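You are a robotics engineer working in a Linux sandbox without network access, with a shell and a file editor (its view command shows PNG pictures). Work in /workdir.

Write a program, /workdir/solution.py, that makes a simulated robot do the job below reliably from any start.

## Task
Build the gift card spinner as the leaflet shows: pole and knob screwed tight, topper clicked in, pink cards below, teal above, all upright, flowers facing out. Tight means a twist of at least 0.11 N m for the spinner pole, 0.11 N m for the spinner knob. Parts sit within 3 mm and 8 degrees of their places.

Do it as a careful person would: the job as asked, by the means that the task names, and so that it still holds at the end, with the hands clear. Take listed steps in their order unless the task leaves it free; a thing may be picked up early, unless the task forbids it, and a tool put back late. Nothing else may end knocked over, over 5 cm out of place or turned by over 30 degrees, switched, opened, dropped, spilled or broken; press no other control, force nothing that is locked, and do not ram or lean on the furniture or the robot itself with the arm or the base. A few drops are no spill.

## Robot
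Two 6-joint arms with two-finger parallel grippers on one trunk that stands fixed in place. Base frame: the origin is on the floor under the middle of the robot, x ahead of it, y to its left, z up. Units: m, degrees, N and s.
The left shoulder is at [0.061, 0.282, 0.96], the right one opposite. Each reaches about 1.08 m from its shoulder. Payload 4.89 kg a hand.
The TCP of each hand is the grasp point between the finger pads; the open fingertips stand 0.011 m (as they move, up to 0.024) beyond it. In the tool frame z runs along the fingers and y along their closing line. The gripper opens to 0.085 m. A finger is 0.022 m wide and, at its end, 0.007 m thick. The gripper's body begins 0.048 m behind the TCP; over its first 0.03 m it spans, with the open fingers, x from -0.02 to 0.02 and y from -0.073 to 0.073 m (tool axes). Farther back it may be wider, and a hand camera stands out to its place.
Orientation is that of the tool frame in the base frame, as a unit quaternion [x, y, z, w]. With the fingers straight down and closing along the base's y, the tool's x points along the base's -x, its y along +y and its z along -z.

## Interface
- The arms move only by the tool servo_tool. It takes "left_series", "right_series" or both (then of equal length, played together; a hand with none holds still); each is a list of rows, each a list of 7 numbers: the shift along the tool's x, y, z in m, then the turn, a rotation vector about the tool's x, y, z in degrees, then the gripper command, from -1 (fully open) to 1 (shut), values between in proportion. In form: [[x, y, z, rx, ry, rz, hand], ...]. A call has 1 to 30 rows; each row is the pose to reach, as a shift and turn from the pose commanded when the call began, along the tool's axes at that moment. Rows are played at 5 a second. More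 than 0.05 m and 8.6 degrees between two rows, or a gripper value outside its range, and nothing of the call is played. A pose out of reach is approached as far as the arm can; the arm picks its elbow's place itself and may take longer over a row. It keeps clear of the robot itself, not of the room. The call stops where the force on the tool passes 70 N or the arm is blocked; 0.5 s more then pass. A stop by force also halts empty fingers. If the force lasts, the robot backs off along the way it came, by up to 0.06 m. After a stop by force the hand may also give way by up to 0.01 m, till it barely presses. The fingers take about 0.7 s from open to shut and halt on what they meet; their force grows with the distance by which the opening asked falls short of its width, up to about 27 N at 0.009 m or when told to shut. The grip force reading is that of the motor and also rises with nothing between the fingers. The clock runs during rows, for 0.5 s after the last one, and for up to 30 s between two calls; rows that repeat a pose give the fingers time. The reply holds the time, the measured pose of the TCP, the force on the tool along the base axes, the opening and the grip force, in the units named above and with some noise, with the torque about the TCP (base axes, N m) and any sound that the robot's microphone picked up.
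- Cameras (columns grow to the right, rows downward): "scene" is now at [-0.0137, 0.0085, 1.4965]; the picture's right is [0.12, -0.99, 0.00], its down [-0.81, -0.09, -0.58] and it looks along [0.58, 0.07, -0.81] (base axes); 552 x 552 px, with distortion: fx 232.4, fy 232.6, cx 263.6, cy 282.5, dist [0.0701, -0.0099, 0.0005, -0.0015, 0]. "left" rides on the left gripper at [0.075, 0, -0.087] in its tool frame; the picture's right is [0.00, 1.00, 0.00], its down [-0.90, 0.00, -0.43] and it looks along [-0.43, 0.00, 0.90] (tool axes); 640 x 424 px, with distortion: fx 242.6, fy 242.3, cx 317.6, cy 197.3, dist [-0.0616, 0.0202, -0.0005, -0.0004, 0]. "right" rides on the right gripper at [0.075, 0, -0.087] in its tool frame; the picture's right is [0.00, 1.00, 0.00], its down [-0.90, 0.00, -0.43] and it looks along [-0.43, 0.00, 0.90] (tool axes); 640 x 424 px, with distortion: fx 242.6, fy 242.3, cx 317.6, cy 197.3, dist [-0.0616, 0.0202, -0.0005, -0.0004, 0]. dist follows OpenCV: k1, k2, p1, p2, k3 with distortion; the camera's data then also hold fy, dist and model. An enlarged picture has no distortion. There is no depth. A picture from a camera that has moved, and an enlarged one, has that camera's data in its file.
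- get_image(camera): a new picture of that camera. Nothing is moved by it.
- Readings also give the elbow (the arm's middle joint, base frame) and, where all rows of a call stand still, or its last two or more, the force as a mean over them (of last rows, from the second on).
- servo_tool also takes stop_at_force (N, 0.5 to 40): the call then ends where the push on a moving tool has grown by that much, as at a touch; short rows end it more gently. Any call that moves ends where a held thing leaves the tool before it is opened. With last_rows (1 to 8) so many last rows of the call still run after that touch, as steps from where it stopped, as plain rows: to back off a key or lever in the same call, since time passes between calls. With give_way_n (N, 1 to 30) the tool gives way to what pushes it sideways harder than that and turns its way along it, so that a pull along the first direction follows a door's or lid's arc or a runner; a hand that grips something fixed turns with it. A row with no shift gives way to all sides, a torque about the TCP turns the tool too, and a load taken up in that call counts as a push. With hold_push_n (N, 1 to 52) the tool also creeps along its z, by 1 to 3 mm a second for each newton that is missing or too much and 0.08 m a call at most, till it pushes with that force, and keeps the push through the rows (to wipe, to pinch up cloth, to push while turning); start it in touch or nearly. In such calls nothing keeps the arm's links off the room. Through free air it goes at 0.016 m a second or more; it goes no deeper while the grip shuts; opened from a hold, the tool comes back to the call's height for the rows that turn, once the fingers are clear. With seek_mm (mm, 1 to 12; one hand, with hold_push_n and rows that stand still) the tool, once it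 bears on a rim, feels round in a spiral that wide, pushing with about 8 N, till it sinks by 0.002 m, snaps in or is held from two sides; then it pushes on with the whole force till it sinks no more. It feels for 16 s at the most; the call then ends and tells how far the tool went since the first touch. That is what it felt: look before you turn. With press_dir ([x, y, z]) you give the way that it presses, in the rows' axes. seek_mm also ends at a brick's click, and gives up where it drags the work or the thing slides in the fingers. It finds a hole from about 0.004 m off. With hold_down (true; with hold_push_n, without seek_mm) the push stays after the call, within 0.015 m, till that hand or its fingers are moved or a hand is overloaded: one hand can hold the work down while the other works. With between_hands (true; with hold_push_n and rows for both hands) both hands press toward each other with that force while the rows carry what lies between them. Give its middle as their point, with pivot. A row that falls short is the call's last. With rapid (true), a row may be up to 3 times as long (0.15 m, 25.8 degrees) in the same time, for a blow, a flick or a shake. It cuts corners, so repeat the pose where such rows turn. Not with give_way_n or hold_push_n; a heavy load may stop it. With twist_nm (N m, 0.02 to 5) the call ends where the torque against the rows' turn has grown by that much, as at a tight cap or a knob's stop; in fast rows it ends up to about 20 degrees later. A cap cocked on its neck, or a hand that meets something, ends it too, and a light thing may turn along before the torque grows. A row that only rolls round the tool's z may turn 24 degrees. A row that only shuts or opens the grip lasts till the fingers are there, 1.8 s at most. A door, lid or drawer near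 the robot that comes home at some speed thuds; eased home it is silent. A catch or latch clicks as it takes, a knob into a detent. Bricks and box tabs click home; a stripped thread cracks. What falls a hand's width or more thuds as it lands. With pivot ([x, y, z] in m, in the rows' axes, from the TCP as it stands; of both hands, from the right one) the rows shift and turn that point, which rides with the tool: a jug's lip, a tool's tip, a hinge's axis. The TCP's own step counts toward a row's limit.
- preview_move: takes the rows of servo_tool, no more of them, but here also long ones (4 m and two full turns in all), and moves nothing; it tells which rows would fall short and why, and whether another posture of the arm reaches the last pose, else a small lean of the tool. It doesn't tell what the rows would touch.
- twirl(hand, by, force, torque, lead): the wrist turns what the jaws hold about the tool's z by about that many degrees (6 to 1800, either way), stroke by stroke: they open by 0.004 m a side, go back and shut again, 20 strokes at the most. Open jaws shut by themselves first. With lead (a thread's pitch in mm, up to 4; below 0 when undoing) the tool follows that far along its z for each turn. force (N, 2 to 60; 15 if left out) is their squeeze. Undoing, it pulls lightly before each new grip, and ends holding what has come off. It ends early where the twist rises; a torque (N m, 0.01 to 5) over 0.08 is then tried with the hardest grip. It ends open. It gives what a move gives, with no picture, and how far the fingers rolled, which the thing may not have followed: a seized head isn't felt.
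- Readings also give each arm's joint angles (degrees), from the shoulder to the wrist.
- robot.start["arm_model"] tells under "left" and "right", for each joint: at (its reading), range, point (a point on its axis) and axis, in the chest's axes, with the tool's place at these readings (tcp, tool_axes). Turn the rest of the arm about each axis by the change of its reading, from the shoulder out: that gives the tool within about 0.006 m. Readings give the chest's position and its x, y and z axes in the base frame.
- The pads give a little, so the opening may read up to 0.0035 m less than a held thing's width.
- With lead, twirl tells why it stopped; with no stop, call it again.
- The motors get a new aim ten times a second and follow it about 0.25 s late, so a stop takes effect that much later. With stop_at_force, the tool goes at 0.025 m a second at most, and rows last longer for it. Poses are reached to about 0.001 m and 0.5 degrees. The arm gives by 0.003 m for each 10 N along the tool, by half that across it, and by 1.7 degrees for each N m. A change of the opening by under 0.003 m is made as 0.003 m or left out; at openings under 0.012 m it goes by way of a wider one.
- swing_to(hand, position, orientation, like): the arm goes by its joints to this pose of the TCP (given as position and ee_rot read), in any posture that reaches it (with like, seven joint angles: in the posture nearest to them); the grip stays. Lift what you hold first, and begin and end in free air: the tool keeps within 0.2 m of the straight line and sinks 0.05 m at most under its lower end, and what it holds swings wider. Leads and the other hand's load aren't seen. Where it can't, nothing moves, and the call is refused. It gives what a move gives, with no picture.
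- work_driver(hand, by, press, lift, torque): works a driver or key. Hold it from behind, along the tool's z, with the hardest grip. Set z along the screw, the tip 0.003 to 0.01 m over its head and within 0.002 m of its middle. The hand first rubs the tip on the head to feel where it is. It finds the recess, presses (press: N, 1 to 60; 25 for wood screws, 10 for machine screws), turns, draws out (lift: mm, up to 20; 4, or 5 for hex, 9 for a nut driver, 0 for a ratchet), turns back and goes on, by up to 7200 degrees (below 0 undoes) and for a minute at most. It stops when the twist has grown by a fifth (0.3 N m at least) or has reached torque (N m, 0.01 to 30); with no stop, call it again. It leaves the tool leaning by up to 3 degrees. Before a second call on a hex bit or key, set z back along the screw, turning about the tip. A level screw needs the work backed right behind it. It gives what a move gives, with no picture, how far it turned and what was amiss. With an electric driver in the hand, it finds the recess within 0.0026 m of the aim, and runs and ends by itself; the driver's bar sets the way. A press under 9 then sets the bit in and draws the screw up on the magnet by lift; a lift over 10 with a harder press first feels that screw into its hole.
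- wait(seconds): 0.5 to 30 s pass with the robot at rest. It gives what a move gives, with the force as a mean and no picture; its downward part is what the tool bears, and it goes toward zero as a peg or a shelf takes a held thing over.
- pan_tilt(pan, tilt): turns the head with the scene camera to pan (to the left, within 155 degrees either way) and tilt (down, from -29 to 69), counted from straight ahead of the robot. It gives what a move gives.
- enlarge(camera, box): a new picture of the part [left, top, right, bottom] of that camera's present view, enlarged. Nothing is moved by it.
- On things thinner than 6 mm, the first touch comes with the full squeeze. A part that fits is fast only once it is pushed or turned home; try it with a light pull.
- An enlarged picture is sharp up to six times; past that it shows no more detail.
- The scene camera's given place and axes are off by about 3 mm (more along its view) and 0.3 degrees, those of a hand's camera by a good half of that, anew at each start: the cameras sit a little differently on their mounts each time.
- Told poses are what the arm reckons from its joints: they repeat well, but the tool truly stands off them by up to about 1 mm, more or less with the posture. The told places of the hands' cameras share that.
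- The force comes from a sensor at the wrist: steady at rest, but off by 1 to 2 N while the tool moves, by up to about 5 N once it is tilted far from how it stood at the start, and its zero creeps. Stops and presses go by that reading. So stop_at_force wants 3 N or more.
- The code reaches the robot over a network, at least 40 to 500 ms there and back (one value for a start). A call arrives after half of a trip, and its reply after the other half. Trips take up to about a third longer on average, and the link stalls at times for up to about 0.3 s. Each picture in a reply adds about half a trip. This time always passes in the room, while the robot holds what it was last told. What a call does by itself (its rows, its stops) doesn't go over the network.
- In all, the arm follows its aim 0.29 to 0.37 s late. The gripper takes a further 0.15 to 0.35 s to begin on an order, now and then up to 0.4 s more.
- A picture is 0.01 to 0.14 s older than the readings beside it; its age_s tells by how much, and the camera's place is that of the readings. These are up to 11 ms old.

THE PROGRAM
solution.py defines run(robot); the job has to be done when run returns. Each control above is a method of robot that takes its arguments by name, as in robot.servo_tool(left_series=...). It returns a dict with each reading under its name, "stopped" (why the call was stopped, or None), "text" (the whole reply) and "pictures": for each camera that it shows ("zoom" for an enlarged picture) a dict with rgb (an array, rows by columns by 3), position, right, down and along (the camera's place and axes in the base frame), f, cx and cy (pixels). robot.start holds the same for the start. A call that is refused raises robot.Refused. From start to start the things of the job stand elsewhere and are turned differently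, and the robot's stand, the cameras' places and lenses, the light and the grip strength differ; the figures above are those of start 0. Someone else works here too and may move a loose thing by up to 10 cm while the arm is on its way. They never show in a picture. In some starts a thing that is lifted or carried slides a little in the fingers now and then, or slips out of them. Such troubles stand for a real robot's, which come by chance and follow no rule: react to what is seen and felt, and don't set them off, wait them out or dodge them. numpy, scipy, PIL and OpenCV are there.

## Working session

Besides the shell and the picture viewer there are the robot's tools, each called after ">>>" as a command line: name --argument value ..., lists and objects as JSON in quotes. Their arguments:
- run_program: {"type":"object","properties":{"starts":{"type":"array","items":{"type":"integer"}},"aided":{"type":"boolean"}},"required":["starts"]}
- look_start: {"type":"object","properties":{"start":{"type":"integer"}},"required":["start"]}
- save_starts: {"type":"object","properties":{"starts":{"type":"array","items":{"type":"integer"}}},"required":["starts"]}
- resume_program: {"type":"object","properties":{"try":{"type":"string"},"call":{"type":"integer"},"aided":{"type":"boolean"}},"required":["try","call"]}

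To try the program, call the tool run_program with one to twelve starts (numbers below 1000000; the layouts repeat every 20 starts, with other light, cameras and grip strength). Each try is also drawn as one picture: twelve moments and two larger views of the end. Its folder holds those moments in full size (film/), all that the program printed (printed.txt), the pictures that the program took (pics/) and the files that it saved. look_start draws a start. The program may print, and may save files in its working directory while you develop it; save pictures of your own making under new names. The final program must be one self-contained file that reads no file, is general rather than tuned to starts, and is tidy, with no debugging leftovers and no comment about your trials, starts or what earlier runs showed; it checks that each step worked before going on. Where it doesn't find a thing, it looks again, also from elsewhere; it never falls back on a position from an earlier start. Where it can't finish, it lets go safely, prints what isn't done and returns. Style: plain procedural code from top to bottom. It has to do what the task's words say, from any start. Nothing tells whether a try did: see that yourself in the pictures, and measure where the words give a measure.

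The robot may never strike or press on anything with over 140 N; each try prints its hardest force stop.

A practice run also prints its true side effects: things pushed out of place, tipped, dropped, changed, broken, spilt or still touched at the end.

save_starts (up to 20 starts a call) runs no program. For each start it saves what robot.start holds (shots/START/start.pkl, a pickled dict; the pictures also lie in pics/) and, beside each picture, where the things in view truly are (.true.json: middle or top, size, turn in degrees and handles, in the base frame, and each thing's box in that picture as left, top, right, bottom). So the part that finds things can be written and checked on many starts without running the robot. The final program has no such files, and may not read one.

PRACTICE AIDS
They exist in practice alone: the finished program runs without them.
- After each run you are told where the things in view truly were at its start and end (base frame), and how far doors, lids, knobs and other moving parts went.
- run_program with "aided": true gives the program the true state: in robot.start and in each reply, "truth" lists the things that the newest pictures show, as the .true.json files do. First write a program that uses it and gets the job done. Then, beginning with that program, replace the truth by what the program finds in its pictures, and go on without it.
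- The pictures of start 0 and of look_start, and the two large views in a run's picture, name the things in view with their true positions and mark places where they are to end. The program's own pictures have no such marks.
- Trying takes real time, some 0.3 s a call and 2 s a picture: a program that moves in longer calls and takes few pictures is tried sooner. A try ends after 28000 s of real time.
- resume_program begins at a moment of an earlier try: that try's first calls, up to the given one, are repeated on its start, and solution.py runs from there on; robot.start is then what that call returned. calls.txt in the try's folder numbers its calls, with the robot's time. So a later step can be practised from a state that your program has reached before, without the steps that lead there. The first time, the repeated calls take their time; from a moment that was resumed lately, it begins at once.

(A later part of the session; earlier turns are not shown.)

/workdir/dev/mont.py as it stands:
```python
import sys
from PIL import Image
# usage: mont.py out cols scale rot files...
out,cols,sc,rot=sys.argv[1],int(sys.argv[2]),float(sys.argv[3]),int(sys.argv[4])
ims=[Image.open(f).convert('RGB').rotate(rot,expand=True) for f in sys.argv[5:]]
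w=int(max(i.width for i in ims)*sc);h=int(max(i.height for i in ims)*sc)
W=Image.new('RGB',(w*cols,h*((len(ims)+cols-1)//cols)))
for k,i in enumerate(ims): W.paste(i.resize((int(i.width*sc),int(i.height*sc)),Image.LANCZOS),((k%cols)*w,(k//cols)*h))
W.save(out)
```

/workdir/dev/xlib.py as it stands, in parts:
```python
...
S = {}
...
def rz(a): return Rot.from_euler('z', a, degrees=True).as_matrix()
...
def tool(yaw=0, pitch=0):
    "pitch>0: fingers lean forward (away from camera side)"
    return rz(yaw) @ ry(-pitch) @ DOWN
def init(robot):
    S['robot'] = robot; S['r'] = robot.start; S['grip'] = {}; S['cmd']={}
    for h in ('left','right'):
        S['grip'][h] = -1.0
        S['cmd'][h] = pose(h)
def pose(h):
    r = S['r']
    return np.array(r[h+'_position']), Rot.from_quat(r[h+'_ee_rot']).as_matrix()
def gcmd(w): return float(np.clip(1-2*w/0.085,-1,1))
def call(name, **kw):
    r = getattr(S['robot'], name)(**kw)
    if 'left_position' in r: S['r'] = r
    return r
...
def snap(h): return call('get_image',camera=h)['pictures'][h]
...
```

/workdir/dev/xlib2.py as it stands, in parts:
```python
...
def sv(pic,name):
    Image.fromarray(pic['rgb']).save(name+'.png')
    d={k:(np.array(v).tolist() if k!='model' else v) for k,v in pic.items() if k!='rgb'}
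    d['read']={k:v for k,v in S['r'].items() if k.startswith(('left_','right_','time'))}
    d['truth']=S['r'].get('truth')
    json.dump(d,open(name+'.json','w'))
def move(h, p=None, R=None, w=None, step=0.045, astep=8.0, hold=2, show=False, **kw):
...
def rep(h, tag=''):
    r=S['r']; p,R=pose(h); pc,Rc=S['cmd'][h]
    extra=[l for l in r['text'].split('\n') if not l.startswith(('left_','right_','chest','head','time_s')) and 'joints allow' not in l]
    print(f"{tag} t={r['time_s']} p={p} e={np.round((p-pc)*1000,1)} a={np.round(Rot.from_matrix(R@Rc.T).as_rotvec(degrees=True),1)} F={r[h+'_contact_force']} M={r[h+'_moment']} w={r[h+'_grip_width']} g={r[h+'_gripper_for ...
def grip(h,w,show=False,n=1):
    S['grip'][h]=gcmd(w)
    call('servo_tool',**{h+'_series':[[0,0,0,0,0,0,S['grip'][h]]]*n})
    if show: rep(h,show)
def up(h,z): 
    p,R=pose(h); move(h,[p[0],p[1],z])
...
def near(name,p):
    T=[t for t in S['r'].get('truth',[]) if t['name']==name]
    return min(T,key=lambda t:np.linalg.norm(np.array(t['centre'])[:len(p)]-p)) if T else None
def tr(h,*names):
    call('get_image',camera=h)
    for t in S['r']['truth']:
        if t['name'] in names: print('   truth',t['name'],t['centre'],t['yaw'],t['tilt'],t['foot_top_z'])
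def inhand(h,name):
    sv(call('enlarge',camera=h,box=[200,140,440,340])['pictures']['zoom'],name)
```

```bash
cd /workdir; cat > x1.py <<'EOF'
def run(robot):
    init(robot)
    h='left'; S['grip'][h]=1.0
    F=np.array([0.74,0.07,0.74])
    for i in range(3):
        r=call('twirl',hand=h,by=1800,force=20,torque=0.16,lead=1.25); rep(h,'twirl'); print(r['stopped'])
        tr(h,'spinner pole','spinner foot')
        if 'twist' in r['text']: break
    S['grip'][h]=gcmd(0.04)
    up(h,1.0)
    # card by edges
    c=np.array([0.601,0.404,0.786]); yaw=17
    move(h,[c[0],c[1],1.0],tool(yaw),w=0.072); up(h,0.88); tr(h,'card carousel')
    sv(snap(h),'card_over')
    move(h,[c[0],c[1],0.822],tool(yaw),step=0.005,stop_at_force=5,show='at card')
    grip(h,0,'shut'); inhand(h,'card_0')
    up(h,0.90); rep(h,'lifted'); inhand(h,'card_1')
    car=near('card carousel',F); 
    move(h,[F[0]-0.06,F[1],0.90],tool(3)); 
    tr(h,'card carousel'); car=near('card carousel',F); a=(car['yaw']+45)%90-45
    P=F+rz(a)@[-0.053,0,0]
    move(h,[P[0],P[1],0.875],tool(a),show='over'); inhand(h,'card_2')
    tr(h,'gift card pack')
    move(h,[P[0],P[1],0.83],tool(a),step=0.003,hold=0,stop_at_force=4,show='card down')
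    grip(h,0.07); inhand(h,'card_3'); up(h,0.98); tr(h,'card carousel'); print(near('gift card pack',P))
EOF
cat dev/xlib.py dev/xlib2.py x1.py > solution.py
```

```text
(no output)
```

>>> resume_program --try "005_start19" --call 56 --aided true

```text
start 19: the program ran to its end; ended at 213 s after 24 calls; force stops 0; side effects: none; picture: runs/006_start19/film.png
truly, at the start (base frame, m): spinner foot middle [0.74, 0.07, 0.777], turned -90.0 degrees; bearing ring middle [0.79, 0.264, 0.746], turned 151.0 degrees; card carousel middle [0.636, 0.27, 0.757], turned 100.0 degrees; gift card pack middle [0.601, 0.404, 0.786], turned -73.0 degrees; gift card pack middle [0.688, 0.431, 0.786], turned -73.0 degrees; gift card pack middle [0.636, -0.269, 0.786], turned -97.0 degrees; gift card pack middle [0.682, -0.274, 0.786], turned -97.0 degrees; card carousel middle [0.63, -0.107, 0.757], turned 156.0 degrees; gift card pack middle [0.645, 0.418, 0.786], turned -73.0 degrees; gift card pack middle [0.732, 0.445, 0.786], turned -73.0 degrees; gift card pack middle [0.59, -0.264, 0.786], turned -97.0 degrees; gift card pack middle [0.727, -0.28, 0.786], turned -97.0 degrees; spinner pole middle [0.85, 0.022, 0.803], turned -105.0 degrees; spinner knob middle [0.875, 0.176, 0.754], turned 1.0 degrees; price topper middle [0.606, 0.03, 0.746], turned 101.0 degrees; slotted card holder middle [0.667, 0.424, 0.752], turned -73.0 degrees
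truly, at the end (base frame, m): spinner foot middle [0.74, 0.07, 0.777], turned -90.0 degrees; bearing ring middle [0.729, 0.299, 0.746], turned 155.0 degrees; card carousel middle [0.739, 0.07, 0.773], turned 93.0 degrees; gift card pack middle [0.688, 0.067, 0.798], turned -87.0 degrees; gift card pack middle [0.688, 0.431, 0.786], turned -73.0 degrees; gift card pack middle [0.636, -0.269, 0.786], turned -97.0 degrees; gift card pack middle [0.682, -0.274, 0.786], turned -97.0 degrees; card carousel middle [0.63, -0.107, 0.757], turned 156.0 degrees; gift card pack middle [0.644, 0.418, 0.786], turned -73.0 degrees; gift card pack middle [0.732, 0.445, 0.786], turned -73.0 degrees; gift card pack middle [0.59, -0.264, 0.786], turned -97.0 degrees; gift card pack middle [0.727, -0.28, 0.786], turned -97.0 degrees; spinner pole middle [0.74, 0.07, 0.867], turned -96.0 degrees; spinner knob middle [0.875, 0.176, 0.754], turned 1.0 degrees; price topper middle [0.606, 0.03, 0.746], turned 101.0 degrees; sign block middle [0.83, -0.155, 0.751], turned -90.0 degrees
[0.7404 0.0708 0.8874] e=[ 0.   0.3 -3.1] a=[  -0.1    0.6 -112.8] F=[0.0, -0.4, 0.1] M=[0.06, -0.01, 0.0] w=0.0376 g=0.1 ['fingers rolled: 360.0', 'strokes: 4', 'stopped: the twist at the wrist rose to the torque asked for']
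the twist at the wrist rose to the torque asked for
   truth spinner foot [0.74, 0.07, 0.777] -90.0 0 [0.74, 0.815]
   truth spinner pole [0.74, 0.07, 0.867] -96.0 0 [0.803, 0.93]
   truth card carousel [0.74, 0.07, 0.773] 93.0 0 [0.756, 0.79]
   truth card carousel [0.63, -0.107, 0.757] 156.0 0 [0.74, 0.774]
at card t=197.7 p=[0.6018 0.4051 0.8225] e=[0.8 1.1 0.5] a=[-0.1 -0.   0.2] F=[-0.2, -0.5, 0.6] M=[0.07, -0.04, 0.0] w=0.0726 g=0.1 
shut t=199.6 p=[0.6017 0.4052 0.8228] e=[0.7 1.2 0.8] a=[-0.2  0.1  0. ] F=[-0.1, 0.1, 2.9] M=[-0.05, 0.02, 0.01] w=0.0559 g=30.1 
lifted t=201.5 p=[0.6014 0.4037 0.8994] e=[-0.3 -1.5 -0.6] a=[ 0.1  0.  -0. ] F=[0.1, 0.1, -0.2] M=[-0.02, 0.02, 0.01] w=0.0559 g=29.7 
   truth card carousel [0.74, 0.07, 0.773] 93.0 0 [0.756, 0.79]
   truth card carousel [0.63, -0.107, 0.757] 156.0 0 [0.74, 0.774]
over t=206.1 p=[0.6872 0.0681 0.8752] e=[0.1 0.9 0.2] a=[ 0.   0.  -0.3] F=[-0.5, 0.0, 0.4] M=[0.0, -0.08, 0.02] w=0.0559 g=30.6 
   truth gift card pack [0.686, 0.068, 0.839] -87.0 0 [0.8, 0.877]
   truth gift card pack [0.688, 0.431, 0.786] -73.0 0 [0.748, 0.824]
   truth gift card pack [0.636, -0.269, 0.786] -97.0 0 [0.748, 0.824]
   truth gift card pack [0.682, -0.274, 0.786] -97.0 0 [0.748, 0.824]
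   truth gift card pack [0.644, 0.418, 0.786] -73.0 0 [0.748, 0.824]
   truth gift card pack [0.732, 0.445, 0.786] -73.0 0 [0.748, 0.824]
   truth gift card pack [0.59, -0.264, 0.786] -97.0 0 [0.748, 0.824]
   truth gift card pack [0.727, -0.28, 0.786] -97.0 0 [0.748, 0.824]
STOP stopped in row 10 (left hand): the force on the tool changed by as much as was asked; the commanded pose now lies on the row's line, as far along as the tool got
card down t=209.3 p=[0.6875 0.0672 0.8532] e=[ 0.4 -0.  23.2] a=[ 0.   0.  -0.3] F=[-0.1, -0.2, -0.4] M=[0.02, -0.03, 0.01] w=0.0559 g=30.0 ["stopped in row 10 (left hand): the force on the tool changed by as much as was asked; the commanded pose now lies on the row's line, as far along as the tool got"]
   truth card carousel [0.739, 0.07, 0.773] 93.0 0 [0.756, 0.79]
   truth card carousel [0.63, -0.107, 0.757] 156.0 0 [0.74, 0.774]
{'name': 'gift card pack', 'centre': [0.688, 0.067, 0.798], 'size': [0.056, 0.006, 0.076], 'yaw': -87.0, 'tilt': 0, 'foot_top_z': [0.76, 0.836]}
```

```bash
cd /workdir; ls runs; cat runs/006*/printed.txt | cut -c1-700
```

```text
002_start0
003_start0
004_start0
005_start19
006_start19
twirl t=148.8 p=[0.7402 0.0704 0.8884] e=[-0.2 -0.1 -2.1] a=[  -0.2    0.  -170.4] F=[0.1, 0.2, 0.2] M=[-0.02, 0.0, -0.01] w=0.0376 g=0.1 ['fingers rolled: 1070.0', 'strokes: 7']
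None
   truth spinner foot [0.74, 0.07, 0.777] -90.0 0 [0.74, 0.815]
   truth spinner pole [0.74, 0.07, 0.868] -95.0 0 [0.804, 0.931]
twirl t=185.4 p=[0.7404 0.0708 0.8874] e=[ 0.   0.3 -3.1] a=[  -0.1    0.6 -112.8] F=[0.0, -0.4, 0.1] M=[0.06, -0.01, 0.0] w=0.0376 g=0.1 ['fingers rolled: 360.0', 'strokes: 4', 'stopped: the twist at the wrist rose to the torque asked for']
the twist at the wrist rose to the torque asked for
   truth spinner foot [0.74, 0.07, 0.777] -90.0 0 [0.74, 0.815]
   truth spinner pole [0.74, 0.07, 0.867] -96.0 0 [0.803, 0.93]
   truth card carousel [0.74, 0.07, 0.773] 93.0 0 [0.756, 0.79]
   truth card carousel [0.63, -0.107, 0.757] 156.0 0 [0.74, 0.774]
at card t=197.7 p=[0.6018 0.4051 0.8225] e=[0.8 1.1 0.5] a=[-0.1 -0.   0.2] F=[-0.2, -0.5, 0.6] M=[0.07, -0.04, 0.0] w=0.0726 g=0.1 
shut t=199.6 p=[0.6017 0.4052 0.8228] e=[0.7 1.2 0.8] a=[-0.2  0.1  0. ] F=[-0.1, 0.1, 2.9] M=[-0.05, 0.02, 0.01] w=0.0559 g=30.1 
lifted t=201.5 p=[0.6014 0.4037 0.8994] e=[-0.3 -1.5 -0.6] a=[ 0.1  0.  -0. ] F=[0.1, 0.1, -0.2] M=[-0.02, 0.02, 0.01] w=0.0559 g=29.7 
   truth card carousel [0.74, 0.07, 0.773] 93.0 0 [0.756, 0.79]
   truth card carousel [0.63, -0.107, 0.757] 156.0 0 [0.74, 0.774]
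over t=206.1 p=[0.6872 0.0681 0.8752] e=[0.1 0.9 0.2] a=[ 0.   0.  -0.3] F=[-0.5, 0.0, 0.4] M=[0.0, -0.08, 0.02] w=0.0559 g=30.6 
   truth gift card pack [0.686, 0.068, 0.839] -87.0 0 [0.8, 0.877]
   truth gift card pack [0.688, 0.431, 0.786] -73.0 0 [0.748, 0.824]
   truth gift card pack [0.636, -0.269, 0.786] -97.0 0 [0.748, 0.824]
   truth gift card pack [0.682, -0.274, 0.786] -97.0 0 [0.748, 0.824]
   truth gift card pack [0.644, 0.418, 0.786] -73.0 0 [0.748, 0.824]
   truth gift card pack [0.732, 0.445, 0.786] -73.0 0 [0.748, 0.824]
   truth gift card pack [0.59, -0.264, 0.786] -97.0 0 [0.748, 0.824]
   truth gift card pack [0.727, -0.28, 0.786] -97.0 0 [0.748, 0.824]
STOP stopped in row 10 (left hand): the force on the tool changed by as much as was asked; the commanded pose now lies on the row's line, as far along as the tool got
card down t=209.3 p=[0.6875 0.0672 0.8532] e=[ 0.4 -0.  23.2] a=[ 0.   0.  -0.3] F=[-0.1, -0.2, -0.4] M=[0.02, -0.03, 0.01] w=0.0559 g=30.0 ["stopped in row 10 (left hand): the force on the tool changed by as much as was asked; the commanded pose now lies on the row's line, as far along as the tool got"]
   truth card carousel [0.739, 0.07, 0.773] 93.0 0 [0.756, 0.79]
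   truth card carousel [0.63, -0.107, 0.757] 156.0 0 [0.74, 0.774]
{'name': 'gift card pack', 'centre': [0.688, 0.067, 0.798], 'size': [0.056, 0.006, 0.076], 'yaw': -87.0, 'tilt': 0, 'foot_top_z': [0.76, 0.836]}
```

```bash
cd /workdir; python3 dev/mont.py m.png 3 0.8 180 runs/005_start19/{car_0,car_2,pole_0,pole_2}.png runs/006_start19/{card_over,card_0,card_1,card_2,card_3}.png
cat > x1.py <<'EOF'
def run(robot):
    init(robot)
    h='left'; S['grip'][h]=gcmd(0.05)
    F=np.array([0.74,0.07,0.74])
    c=np.array([0.875,0.176,0.754])
    move(h,[0.80,c[1],0.98],tool(0)); move(h,[c[0],c[1],0.85],tool(0)); tr(h,'spinner knob')
    move(h,[c[0],c[1],0.769],tool(0),step=0.01,stop_at_force=5); inhand(h,'knob_0')
    grip(h,0,'shut'); up(h,0.87); inhand(h,'knob_1')
    move(h,[0.62,0.22,0.87],tool(0)); move(h,[0.62,0.22,0.85],tool(-100)); move(h,[0.62,0.22,0.80],tool(-180),show='turned')
    move(h,[0.62,0.22,0.765],step=0.004,hold=0,stop_at_force=3,show='down')
    grip(h,0.05); tr(h,'spinner knob'); up(h,0.85); move(h,None,tool(-90)); move(h,None,tool(0)); tr(h,'spinner knob')
    c=np.array(near('spinner knob',[0.62,0.22])['centre'])
    move(h,[c[0],c[1],0.769],tool(0),step=0.01,stop_at_force=5); inhand(h,'knob_2')
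    up(h,0.82)
    R=tool(0,45); z=R[:,2]
    move(h,c-z*0.08,R); sv(snap(h),'knob_3')
    move(h,c-z*0.02,R,step=0.01,stop_at_force=4,show='tilted')
    move(h,c-z*0.0,R,step=0.002,hold=0,stop_at_force=4,show='tilted touch'); sv(snap(h),'knob_4')
    up(h,0.85)
    R=tool(0,-45); z=R[:,2]
    move(h,c-z*0.08,R,show='other tilt'); print(S['r']['left_joint angles']); sv(snap(h),'knob_5')
    move(h,c-z*0.0,R,step=0.003,hold=0,stop_at_force=4,show='tilted touch'); sv(snap(h),'knob_6')
    up(h,0.85)
    sv(call('enlarge',camera='scene',box=[200,200,330,330])['pictures']['zoom'],'scene_z')
EOF
cat dev/xlib.py dev/xlib2.py x1.py > solution.py; tail -1 runs/006*/calls.txt
```

```text
80 212.8 s get_image
```

View /workdir/m.png

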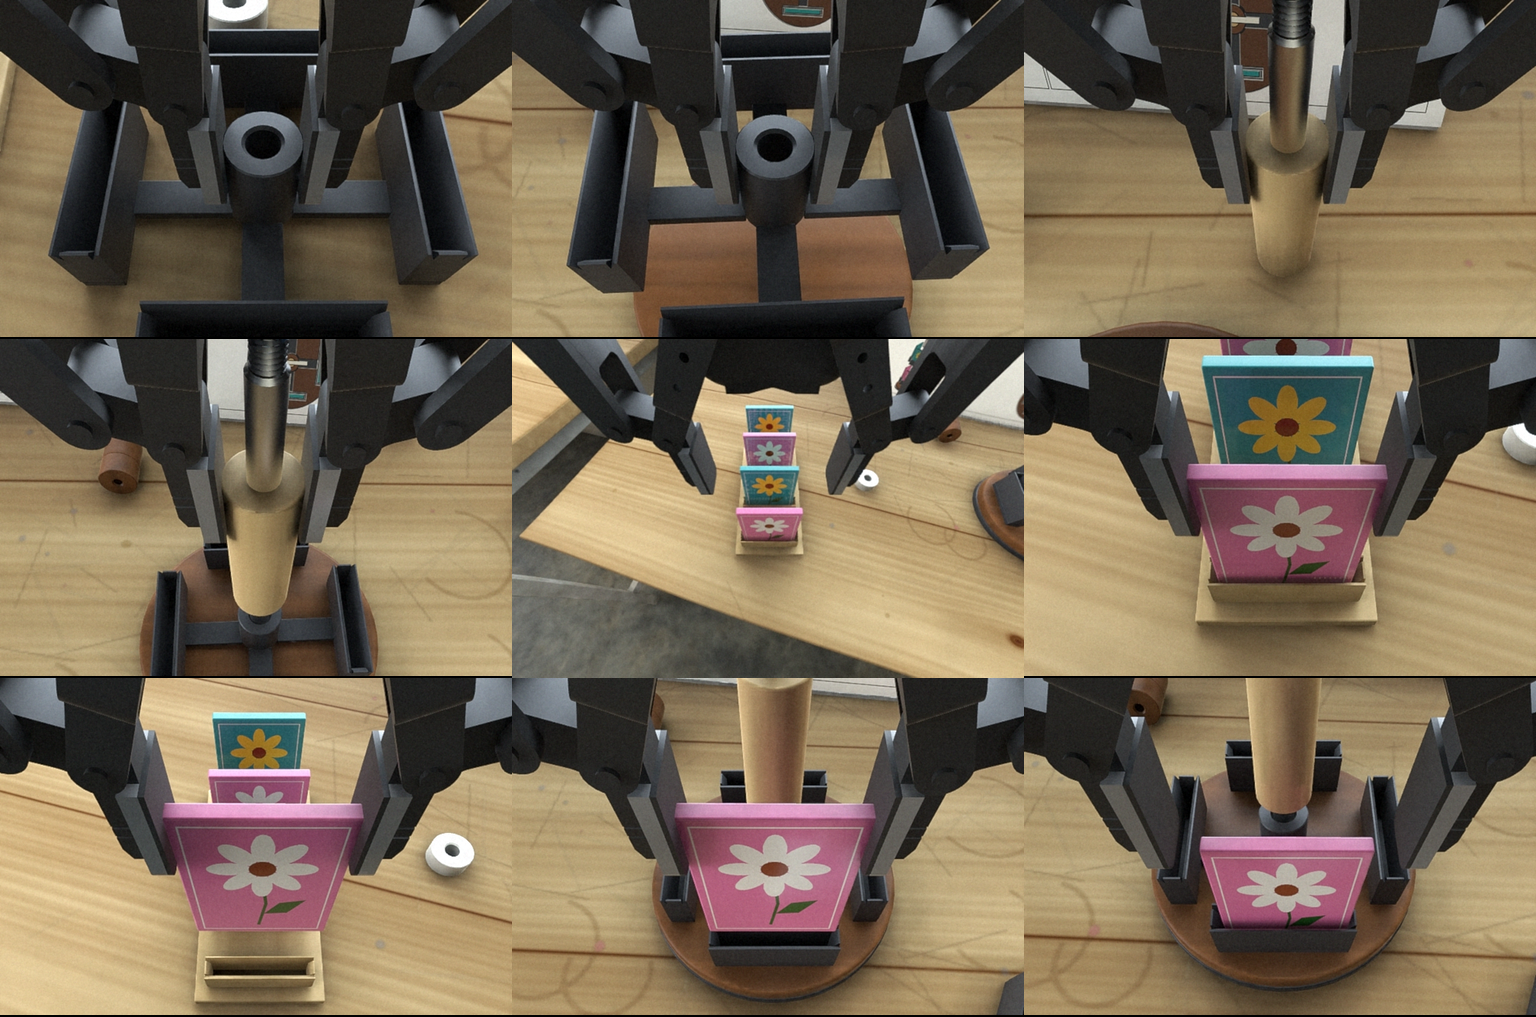

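>>> resume_program --try "006_start19" --call 80 --aided true

```text
start 19: the program ran to its end; ended at 276 s after 33 calls; force stops 0; side effects: none; picture: runs/007_start19/film.png
truly, at the start (base frame, m): spinner foot middle [0.74, 0.07, 0.777], turned -90.0 degrees; bearing ring middle [0.79, 0.264, 0.746], turned 151.0 degrees; card carousel middle [0.636, 0.27, 0.757], turned 100.0 degrees; gift card pack middle [0.601, 0.404, 0.786], turned -73.0 degrees; gift card pack middle [0.688, 0.431, 0.786], turned -73.0 degrees; gift card pack middle [0.636, -0.269, 0.786], turned -97.0 degrees; gift card pack middle [0.682, -0.274, 0.786], turned -97.0 degrees; card carousel middle [0.63, -0.107, 0.757], turned 156.0 degrees; gift card pack middle [0.645, 0.418, 0.786], turned -73.0 degrees; gift card pack middle [0.732, 0.445, 0.786], turned -73.0 degrees; gift card pack middle [0.59, -0.264, 0.786], turned -97.0 degrees; gift card pack middle [0.727, -0.28, 0.786], turned -97.0 degrees; spinner pole middle [0.85, 0.022, 0.803], turned -105.0 degrees; spinner knob middle [0.875, 0.176, 0.754], turned 1.0 degrees; price topper middle [0.606, 0.03, 0.746], turned 101.0 degrees; slotted card holder middle [0.667, 0.424, 0.752], turned -73.0 degrees
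truly, at the end (base frame, m): spinner foot middle [0.74, 0.07, 0.777], turned -90.0 degrees; bearing ring middle [0.729, 0.299, 0.746], turned 155.0 degrees; card carousel middle [0.739, 0.07, 0.773], turned 93.0 degrees; gift card pack middle [0.688, 0.067, 0.798], turned -87.0 degrees; gift card pack middle [0.688, 0.431, 0.786], turned -73.0 degrees; gift card pack middle [0.636, -0.269, 0.786], turned -97.0 degrees; gift card pack middle [0.682, -0.274, 0.786], turned -97.0 degrees; card carousel middle [0.63, -0.107, 0.757], turned 156.0 degrees; gift card pack middle [0.644, 0.418, 0.786], turned -73.0 degrees; gift card pack middle [0.732, 0.445, 0.786], turned -73.0 degrees; gift card pack middle [0.59, -0.264, 0.786], turned -97.0 degrees; gift card pack middle [0.727, -0.28, 0.786], turned -97.0 degrees; spinner pole middle [0.74, 0.07, 0.867], turned -96.0 degrees; spinner knob middle [0.62, 0.219, 0.754], turned -90.0 degrees; price topper middle [0.606, 0.03, 0.746], turned 101.0 degrees; slotted card holder middle [0.666, 0.424, 0.752], turned -73.0 degrees
   truth spinner knob [0.875, 0.176, 0.754] 1.0 90 [0.74, 0.768]
shut t=223.2 p=[0.8754 0.1757 0.7692] e=[ 0.4 -0.3  0.2] a=[-0.2 -0.1 -0.1] F=[-0.1, -0.3, 0.9] M=[0.04, 0.01, 0.03] w=0.0281 g=29.7 
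turned t=234.6 p=[0.6206 0.22   0.7997] e=[ 0.6  0.  -0.3] a=[-0.1 -0.  -0. ] F=[0.0, 0.1, 0.5] M=[0.0, 0.0, 0.03] w=0.0277 g=29.5 
STOP stopped in row 9 (left hand): the force on the tool changed by as much as was asked; the commanded pose now lies on the row's line, as far along as the tool got
down t=237.3 p=[0.62   0.2197 0.7685] e=[ 0.  -0.3  3.5] a=[0. 0. 0.] F=[0.1, -0.5, 0.9] M=[0.06, 0.01, 0.02] w=0.0277 g=29.5 ["stopped in row 9 (left hand): the force on the tool changed by as much as was asked; the commanded pose now lies on the row's line, as far along as the tool got"]
   truth spinner knob [0.62, 0.219, 0.754] -90.0 90 [0.738, 0.77]
   truth spinner knob [0.62, 0.219, 0.754] -90.0 90 [0.738, 0.77]
tilted t=260.6 p=[0.606  0.2188 0.7682] e=[ 0.1 -0.2  0.1] a=[ 0.1 -0.2  0. ] F=[0.6, -1.7, 1.0] M=[0.18, 0.21, 0.17] w=0.0502 g=0.2 
STOP stopped in row 6 (left hand): the force on the tool changed by as much as was asked; the commanded pose now lies on the row's line, as far along as the tool got
tilted touch t=262.4 p=[0.6113 0.2188 0.7623] e=[-8.7 -0.2  8.3] a=[ 0.  -0.2 -0.1] F=[0.6, -1.9, 1.4] M=[0.2, 0.22, 0.18] w=0.0502 g=0.1 ["stopped in row 6 (left hand): the force on the tool changed by as much as was asked; the commanded pose now lies on the row's line, as far along as the tool got"]
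other tilt t=267.8 p=[0.6764 0.2189 0.8107] e=[-0.2 -0.1  0.1] a=[ 0.1  0.  -0.1] F=[-1.2, 4.0, 0.0] M=[-0.42, -0.17, 0.41] w=0.0502 g=0.1 
[4.8, 58.3, 0.0, 51.2, 64.6, 86.6, 3.3]
STOP stopped in row 25 (left hand): the force on the tool changed by as much as was asked; the commanded pose now lies on the row's line, as far along as the tool got
tilted touch t=273.8 p=[0.629  0.2194 0.7623] e=[9.  0.4 8.3] a=[ 0.1  0.  -0.1] F=[-1.0, 3.7, -0.2] M=[-0.38, -0.03, 0.39] w=0.0502 g=0.1 ["stopped in row 25 (left hand): the force on the tool changed by as much as was asked; the commanded pose now lies on the row's line, as far along as the tool got"]
```

```bash
cd /workdir; python3 dev/mont.py m.png 3 0.8 180 runs/007_start19/knob_{0,1,2,3,4,5,6}.png; head -c 1500 runs/007*/printed.txt;  tail -1 runs/007*/calls.txt
```

```text
   truth spinner knob [0.875, 0.176, 0.754] 1.0 90 [0.74, 0.768]
shut t=223.2 p=[0.8754 0.1757 0.7692] e=[ 0.4 -0.3  0.2] a=[-0.2 -0.1 -0.1] F=[-0.1, -0.3, 0.9] M=[0.04, 0.01, 0.03] w=0.0281 g=29.7 
turned t=234.6 p=[0.6206 0.22   0.7997] e=[ 0.6  0.  -0.3] a=[-0.1 -0.  -0. ] F=[0.0, 0.1, 0.5] M=[0.0, 0.0, 0.03] w=0.0277 g=29.5 
STOP stopped in row 9 (left hand): the force on the tool changed by as much as was asked; the commanded pose now lies on the row's line, as far along as the tool got
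down t=237.3 p=[0.62   0.2197 0.7685] e=[ 0.  -0.3  3.5] a=[0. 0. 0.] F=[0.1, -0.5, 0.9] M=[0.06, 0.01, 0.02] w=0.0277 g=29.5 ["stopped in row 9 (left hand): the force on the tool changed by as much as was asked; the commanded pose now lies on the row's line, as far along as the tool got"]
   truth spinner knob [0.62, 0.219, 0.754] -90.0 90 [0.738, 0.77]
   truth spinner knob [0.62, 0.219, 0.754] -90.0 90 [0.738, 0.77]
tilted t=260.6 p=[0.606  0.2188 0.7682] e=[ 0.1 -0.2  0.1] a=[ 0.1 -0.2  0. ] F=[0.6, -1.7, 1.0] M=[0.18, 0.21, 0.17] w=0.0502 g=0.2 
STOP stopped in row 6 (left hand): the force on the tool changed by as much as was asked; the commanded pose now lies on the row's line, as far along as the tool got
tilted touch t=262.4 p=[0.6113 0.2188 0.7623] e=[-8.7 -0.2  8.3] a=[ 0.  -0.2 -0.1] F=[0.6, -1.9, 1.4] M=[0.2, 0.22, 0.18] w=0.0502 g=0.1 ["stopped in row 6 (left hand): the force on the tool changed by as much as was asked; the commanded pose now lies on the row's line, as far a113 275.8 s enlarge
```

View /workdir/m.png

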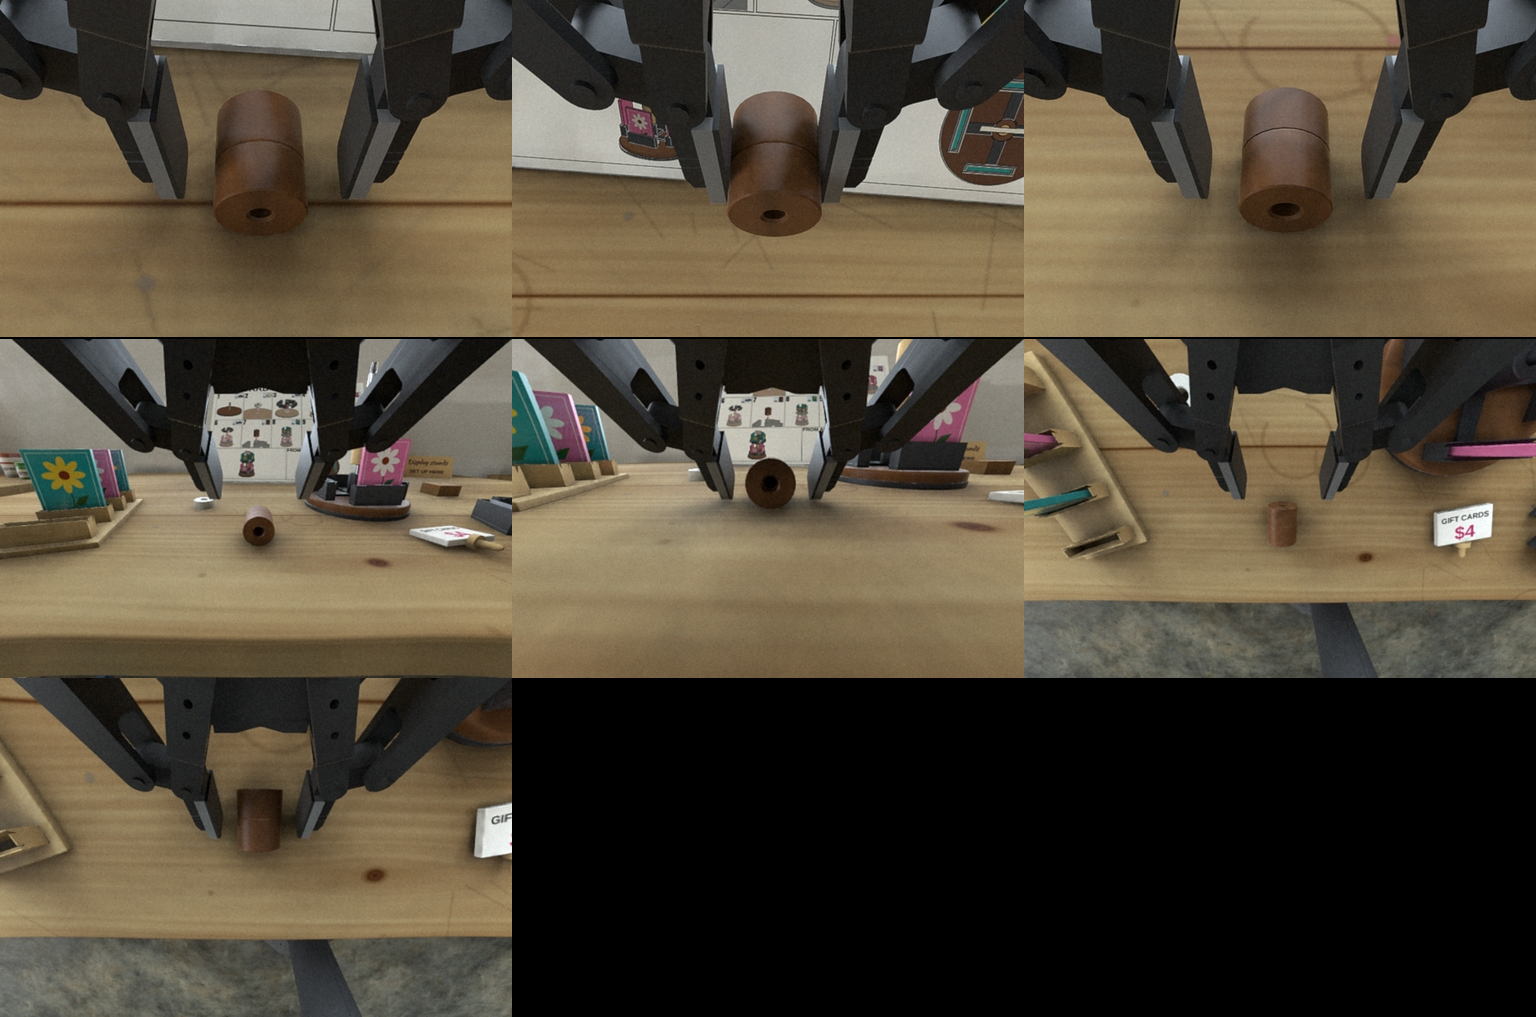

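```bash
cd /workdir
cat > x1.py <<'EOF'
def run(robot):
    init(robot)
    h='left'; S['grip'][h]=gcmd(0.05)
    F=np.array([0.74,0.07,0.74])
    c=np.array([0.62,0.219,0.754])
    R=tool(0,-50); z=R[:,2]
    g=c+[0.003,0,-0.002]   # pad centre
    tcp=g-z*0.016; tcp[2]=0.7645
    move(h,tcp-z*0.05,R); move(h,tcp,R,step=0.005,stop_at_force=4,show='at knob')
    grip(h,0,'shut'); up(h,0.82); inhand(h,'k0')
    p,R=pose(h); loc=R.T@(c+[0,0,0.82-tcp[2]]-p); print('knob in tool',loc)
    R2=tool(0,40); 
    move(h,np.array([0.62,0.22,0.80])-R2@loc,R2); tr(h,'spinner knob'); inhand(h,'k1')
    move(h,np.array([0.62,0.22,0.755])-R2@loc,R2,step=0.003,hold=0,stop_at_force=3,show='knob down')
    grip(h,0.05); p,R=pose(h); move(h,p-R[:,2]*0.03+[0,0,0.02]); move(h,[0.62,0.22,0.86],tool(0)); tr(h,'spinner knob')
    K=np.array(near('spinner knob',[0.62,0.22])['centre'])
    # carousel 2
    c=np.array([0.63,-0.107]); yaw=-24
    up(h,0.92); move(h,[0.55,0.1,0.92]); move(h,[c[0],c[1],0.88],tool(yaw),w=0.04); tr(h,'card carousel')
    move(h,[c[0],c[1],0.778],tool(yaw),step=0.005,stop_at_force=5,show='at car')
    grip(h,0,'shut'); up(h,1.0)
    move(h,[F[0],F[1],1.0],tool(3));move(h,[F[0],F[1],0.98],tool(3),show='over'); inhand(h,'c2')
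    move(h,[F[0],F[1],0.905],tool(3),step=0.004,hold=0,stop_at_force=5,show='car down')
    grip(h,0.04); up(h,1.0); tr(h,'card carousel','spinner pole'); inhand(h,'c3')
    # knob
    move(h,[K[0],K[1],1.0],tool(0),w=0.05); move(h,[K[0],K[1],0.80]); move(h,[K[0],K[1],0.779],step=0.005,stop_at_force=4); inhand(h,'k2')
    grip(h,0,'shut'); up(h,1.0); move(h,[F[0],F[1],1.0]); move(h,[F[0],F[1],0.98],show='over'); inhand(h,'k3')
    move(h,[F[0],F[1],0.94],step=0.002,hold=0,stop_at_force=4,show='knob down'); tr(h,'spinner knob')
    for i in range(3):
        r=call('twirl',hand=h,by=1800,force=20,torque=0.25,lead=1.25); rep(h,'twirl')
        tr(h,'spinner pole','spinner foot','spinner knob','card carousel')
        if r['stopped']: break
    S['grip'][h]=gcmd(0.04)
    up(h,1.02); move(h,[0.55,0.05,1.0],tool(0),w=0.075)
    # topper
    c=np.array([0.606,0.03,0.746]); d=rz(191)@[1,0,0]
    g=c-d*0.009
    R=tool(11,-40); z=R[:,2]
    tcp=g-z*0.0196-R[:,0]*0.0; 
    tcp=g-z*0.0196+R[:,0]*0.007; tcp[2]=0.7635
    move(h,tcp-z*0.08+[0,0,0.03],R,show='over topper'); sv(snap(h),'t0')
    move(h,tcp+[0,0,0.02],R,step=0.01,stop_at_force=4,show='near topper'); inhand(h,'t1')
    move(h,tcp,R,step=0.004,stop_at_force=4,show='at topper'); inhand(h,'t2')
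    grip(h,0,'shut'); up(h,0.85); inhand(h,'t3'); tr(h,'price topper'); rep(h)
EOF
cat dev/xlib.py dev/xlib2.py x1.py > solution.py
```

```text
(no output)
```

>>> resume_program --try "007_start19" --call 113 --aided true

```text
start 19: the program ran to its end; ended at 515 s after 57 calls; force stops 1, the hardest at 91 N; side effects: rack carousel1 is still touched; rack carousel1 does not stay where it was left; rack pink0 does not stay where it was left; rack foot does not stay where it was left; rack pole does not stay where it was left; rack carousel0 does not stay where it was left; picture: runs/008_start19/film.png
truly, at the start (base frame, m): spinner foot middle [0.74, 0.07, 0.777], turned -90.0 degrees; bearing ring middle [0.79, 0.264, 0.746], turned 151.0 degrees; card carousel middle [0.636, 0.27, 0.757], turned 100.0 degrees; gift card pack middle [0.601, 0.404, 0.786], turned -73.0 degrees; gift card pack middle [0.688, 0.431, 0.786], turned -73.0 degrees; gift card pack middle [0.636, -0.269, 0.786], turned -97.0 degrees; gift card pack middle [0.682, -0.274, 0.786], turned -97.0 degrees; card carousel middle [0.63, -0.107, 0.757], turned 156.0 degrees; gift card pack middle [0.645, 0.418, 0.786], turned -73.0 degrees; gift card pack middle [0.732, 0.445, 0.786], turned -73.0 degrees; gift card pack middle [0.59, -0.264, 0.786], turned -97.0 degrees; gift card pack middle [0.727, -0.28, 0.786], turned -97.0 degrees; spinner pole middle [0.85, 0.022, 0.803], turned -105.0 degrees; spinner knob middle [0.875, 0.176, 0.754], turned 1.0 degrees; price topper middle [0.606, 0.03, 0.746], turned 101.0 degrees; slotted card holder middle [0.667, 0.424, 0.752], turned -73.0 degrees
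truly, at the end (base frame, m): spinner foot middle [0.746, 0.069, 0.785], turned -89.0 degrees; bearing ring middle [0.729, 0.299, 0.746], turned 155.0 degrees; card carousel middle [0.746, 0.069, 0.781], turned 94.0 degrees; gift card pack middle [0.7, 0.066, 0.811], turned -86.0 degrees; gift card pack middle [0.636, -0.269, 0.786], turned -97.0 degrees; gift card pack middle [0.682, -0.274, 0.786], turned -97.0 degrees; card carousel middle [0.759, 0.072, 0.907], turned -177.0 degrees; gift card pack middle [0.59, -0.264, 0.786], turned -97.0 degrees; gift card pack middle [0.727, -0.28, 0.786], turned -97.0 degrees; spinner pole middle [0.755, 0.071, 0.874], turned -102.0 degrees; price topper middle [0.606, 0.03, 0.746], turned 101.0 degrees; sign block middle [0.83, -0.155, 0.751], turned -90.0 degrees; slotted card holder middle [0.659, -0.272, 0.752], turned -97.0 degrees; leaflet middle [1.034, 0.14, 0.873], turned -95.0 degrees; slotted card holder middle [0.666, 0.424, 0.752], turned -73.0 degrees
=501.4 p=[0.7404 0.0702 0.958 ] e=[ 0.4  0.2 18. ] a=[  0.6   0.3 -17.6] F=[0.2, -0.2, 0.4] M=[0.03, 0.02, 0.0] w=0.0414 g=0.1 ['fingers rolled: 182.0', 'strokes: 4', 'stopped: the twist at the wrist rose to the torque asked for']
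   truth spinner foot [0.74, 0.07, 0.777] -90.0 0 [0.74, 0.815]
   truth card carousel [0.74, 0.07, 0.773] 92.0 0 [0.756, 0.79]
   truth card carousel [0.74, 0.07, 0.9] 173.0 0 [0.883, 0.917]
   truth spinner pole [0.74, 0.07, 0.866] -104.0 0 [0.803, 0.93]
   truth spinner knob [0.74, 0.07, 0.936] -178.0 0 [0.918, 0.954]
STOP stopped in row 8 (left hand): the force on the tool passed its limit at 91 N (the readings are from after the stop); the commanded pose is now the measured one
over topper t=507.4 p=[0.6606 0.0386 0.8799] e=[-11.8  -4.3  25.1] a=[ 2.2 -8.3 -0.1] F=[-4.8, 0.9, 3.0] M=[-0.1, -0.72, 0.18] w=0.0756 g=0.0 ['stops so far: 1, the hardest at 91 N', 'stopped in row 8 (left hand): the force on the tool passed its limit at 91 N (the readings are from after the stop); the commanded pose is now the measured one']
STOP stopped in row 2 (left hand): the force on the tool changed by as much as was asked; the commanded pose now lies on the row's line, as far along as the tool got
near topper t=509.0 p=[0.6575 0.0368 0.8767] e=[35.6  3.7 93.2] a=[ 2.3 -8.7 -0.2] F=[-6.4, 0.4, 3.0] M=[-0.12, -0.66, 0.18] w=0.0752 g=0.1 ['stops so far: 1, the hardest at 91 N', "stopped in row 2 (left hand): the force on the tool changed by as much as was asked; the commanded pose now lies on the row's line, as far along as the tool got"]
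STOP stopped in row 3 (left hand): the force on the tool changed by as much as was asked; the commanded pose now lies on the row's line, as far along as the tool got
at topper t=510.6 p=[0.6554 0.0358 0.8741] e=[ 33.5   2.7 110.6] a=[ 2.8 -8.8 -0. ] F=[-7.0, 0.1, 4.4] M=[-0.05, -0.74, 0.16] w=0.0756 g=0.2 ['stops so far: 1, the hardest at 91 N', "stopped in row 3 (left hand): the force on the tool changed by as much as was asked; the commanded pose now lies on the row's line, as far along as the tool got"]
shut t=512.7 p=[0.6567 0.0365 0.8746] e=[ 34.8   3.4 111.1] a=[ 2.5 -8.5  0. ] F=[-6.1, -0.1, 5.2] M=[0.06, -1.06, 0.12] w=0.0 g=15.4 ['stops so far: 1, the hardest at 91 N']
   truth price topper [0.606, 0.03, 0.746] 101.0 96 [0.736, 0.756]
 t=514.0 p=[0.6531 0.0321 0.8616] e=[-3.6 -4.4 11.6] a=[ 0.5 -4.1 -0.2] F=[-25.7, -6.2, 32.6] M=[0.65, -3.19, 0.18] w=0.0 g=15.0 ['stops so far: 1, the hardest at 91 N']
```

```bash
cd /workdir; python3 dev/mont.py m.png 4 0.7 180 runs/008_start19/{k0,k1,c2,c3,k2,k3,t0,t1,t2,t3}.png; grep -v ^STOP runs/008*/printed.txt | sed 's/"stopped in row.*got"/stop/' | head -c 4500;  tail -1 runs/008*/calls.txt
```

```text
at knob t=280.4 p=[0.6363 0.2193 0.7657] e=[1.  0.3 1.2] a=[0.4 0.3 0.1] F=[-1.1, 4.2, 0.0] M=[-0.39, -0.15, 0.46] w=0.0502 g=0.1 
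shut t=282.4 p=[0.6354 0.219  0.7656] e=[0.1 0.  1.1] a=[0.4 0.3 0.1] F=[-0.9, 3.8, 0.0] M=[-0.36, -0.12, 0.43] w=0.0277 g=29.4 
knob in tool [ 0.0018 -0.001   0.018 ]
   truth spinner knob [0.622, 0.22, 0.799] -172.0 1 [0.781, 0.818]
knob down t=292.3 p=[0.6103 0.221  0.7737] e=[0.5 0.  3.8] a=[-0.1 -0.2 -0. ] F=[0.6, -1.8, 1.1] M=[0.2, 0.18, 0.16] w=0.0277 g=30.1 [stop]
   truth spinner knob [0.623, 0.221, 0.758] -172.0 0 [0.74, 0.776]
   truth card carousel [0.739, 0.07, 0.773] 93.0 0 [0.756, 0.79]
   truth card carousel [0.63, -0.107, 0.757] 156.0 0 [0.74, 0.774]
at car t=308.7 p=[ 0.6299 -0.1064  0.7776] e=[-0.1  0.6 -0.4] a=[-0.  -0.1 -0.2] F=[0.3, 0.0, 0.6] M=[0.0, 0.03, 0.03] w=0.0399 g=0.1 
shut t=310.2 p=[ 0.6299 -0.1064  0.7776] e=[-0.1  0.6 -0.4] a=[0.3 0.5 0.3] F=[0.4, 0.5, 0.9] M=[-0.08, 0.06, 0.01] w=0.0239 g=29.7 
over t=315.8 p=[0.7402 0.0693 0.9798] e=[ 0.2 -0.7 -0.2] a=[0.1 0.  0.1] F=[-0.1, 0.2, -0.2] M=[-0.01, -0.01, 0.0] w=0.0239 g=30.0 
car down t=318.6 p=[0.7395 0.07   0.9541] e=[-0.5  0.  49.1] a=[0.2 0.  0.1] F=[0.1, 0.5, -0.1] M=[0.07, 0.12, 0.0] w=0.0239 g=29.3 [stop]
   truth card carousel [0.739, 0.07, 0.773] 93.0 0 [0.756, 0.79]
   truth card carousel [0.74, 0.07, 0.9] -179.0 0 [0.883, 0.917]
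   truth spinner pole [0.74, 0.07, 0.867] -96.0 0 [0.803, 0.93]
shut t=330.6 p=[0.6233 0.2214 0.7793] e=[0.3 0.4 0.3] a=[0. 0. 0.] F=[0.0, -0.7, 0.3] M=[0.09, 0.0, 0.01] w=0.0277 g=29.9 
over t=336.1 p=[0.7406 0.0705 0.9803] e=[0.6 0.5 0.3] a=[-0.  -0.1  0. ] F=[0.3, 0.0, 0.6] M=[0.01, 0.04, 0.01] w=0.0277 g=30.0 
knob down t=339.1 p=[0.7404 0.0706 0.9647] e=[ 0.4  0.6 24.7] a=[ 0.   0.1 -0. ] F=[0.0, 0.1, 0.9] M=[0.01, 0.02, 0.0] w=0.0277 g=29.6 [stop]
   truth spinner knob [0.74, 0.07, 0.944] -172.0 0 [0.925, 0.962]
twirl t=403.9 p=[0.7399 0.0707 0.9608] e=[-0.1  0.7 20.8] a=[   0.    -0.8 -168.7] F=[0.5, -0.3, 0.3] M=[0.06, 0.07, 0.0] w=0.0414 g=0.0 ['fingers rolled: 1070.0', 'strokes: 7']
   truth spinner foot [0.74, 0.07, 0.777] -90.0 0 [0.74, 0.815]
   truth card carousel [0.739, 0.07, 0.773] 93.0 0 [0.756, 0.79]
   truth card carousel [0.74, 0.07, 0.9] -179.0 0 [0.883, 0.917]
   truth spinner pole [0.74, 0.07, 0.867] -96.0 0 [0.803, 0.93]
   truth spinner knob [0.74, 0.07, 0.94] -160.0 0 [0.922, 0.958]
twirl t=466.8 p=[0.7403 0.0705 0.9588] e=[ 0.3  0.5 18.8] a=[  -0.7    0.9 -169. ] F=[0.2, -0.1, 0.7] M=[0.02, 0.04, 0.0] w=0.0422 g=0.1 ['fingers rolled: 900.0', 'strokes: 6']
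   truth spinner foot [0.74, 0.07, 0.777] -90.0 0 [0.74, 0.815]
   truth card carousel [0.739, 0.07, 0.773] 93.0 0 [0.756, 0.79]
   truth card carousel [0.74, 0.07, 0.9] -179.0 0 [0.883, 0.917]
   truth spinner pole [0.74, 0.07, 0.867] -97.0 0 [0.803, 0.93]
   truth spinner knob [0.74, 0.07, 0.937] 20.0 0 [0.919, 0.955]
twirl t=501.4 p=[0.7404 0.0702 0.958 ] e=[ 0.4  0.2 18. ] a=[  0.6   0.3 -17.6] F=[0.2, -0.2, 0.4] M=[0.03, 0.02, 0.0] w=0.0414 g=0.1 ['fingers rolled: 182.0', 'strokes: 4', 'stopped: the twist at the wrist rose to the torque asked for']
   truth spinner foot [0.74, 0.07, 0.777] -90.0 0 [0.74, 0.815]
   truth card carousel [0.74, 0.07, 0.773] 92.0 0 [0.756, 0.79]
   truth card carousel [0.74, 0.07, 0.9] 173.0 0 [0.883, 0.917]
   truth spinner pole [0.74, 0.07, 0.866] -104.0 0 [0.803, 0.93]
   truth spinner knob [0.74, 0.07, 0.936] -178.0 0 [0.918, 0.954]
over topper t=507.4 p=[0.6606 0.0386 0.8799] e=[-11.8  -4.3  25.1] a=[ 2.2 -8.3 -0.1] F=[-4.8, 0.9, 3.0] M=[-0.1, -0.72, 0.18] w=0.0756 g=0.0 ['stops so far: 1, the hardest at 91 N', 'stopped in row 8 (left hand): the force on the tool passed its limit at 91 N (the readings are from after the stop); the commanded pose is now the measured one']
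near topper t=509.0 p=[0.6575 0.0368 0.8767] e=[35.6  3.7 93.2] a=[ 2.3 -8.7 -0.2] F=[-6.4, 0.4, 3.0] M=[-0.12, -0.66, 0.18] w=0.0752 g=0.1 ['stops so far: 1, the hardest at 91 N', stop]
at topper t=510.6 p=[0.6554 0.0358 0.8741] e=[ 33.5   2.7 110.6] a=[ 2.8 -8.8 -0. ] F=[-7.0, 0.1, 4.4] M=[-0.05, -0.74, 0.16] w=0.0756 g=0.2 ['stops so far: 1, the hardest at 91 N', stop]
shut t=512.7 p=[0.6567 0.0365 0.8746] e=[ 34.8   3.4 111.1] a=[ 2.5 -8.5  0. ] F=[-6.1, -0.1, 5.2] M=[0.06, -1.06, 0.12] w=0.0 g=15.4 ['stops so far: 1, the hardest at 91 N']
   truth price topper [0.606, 0.03, 0.746] 101.0 96 [0.736, 0.756]
 t=514.0 p=[0.6531 0.0321 0.8616] e=[-3.6 -4.4 11.6] a=[ 0.5 -4.1 -0.2] F=[-25170 514.5 s get_image
```

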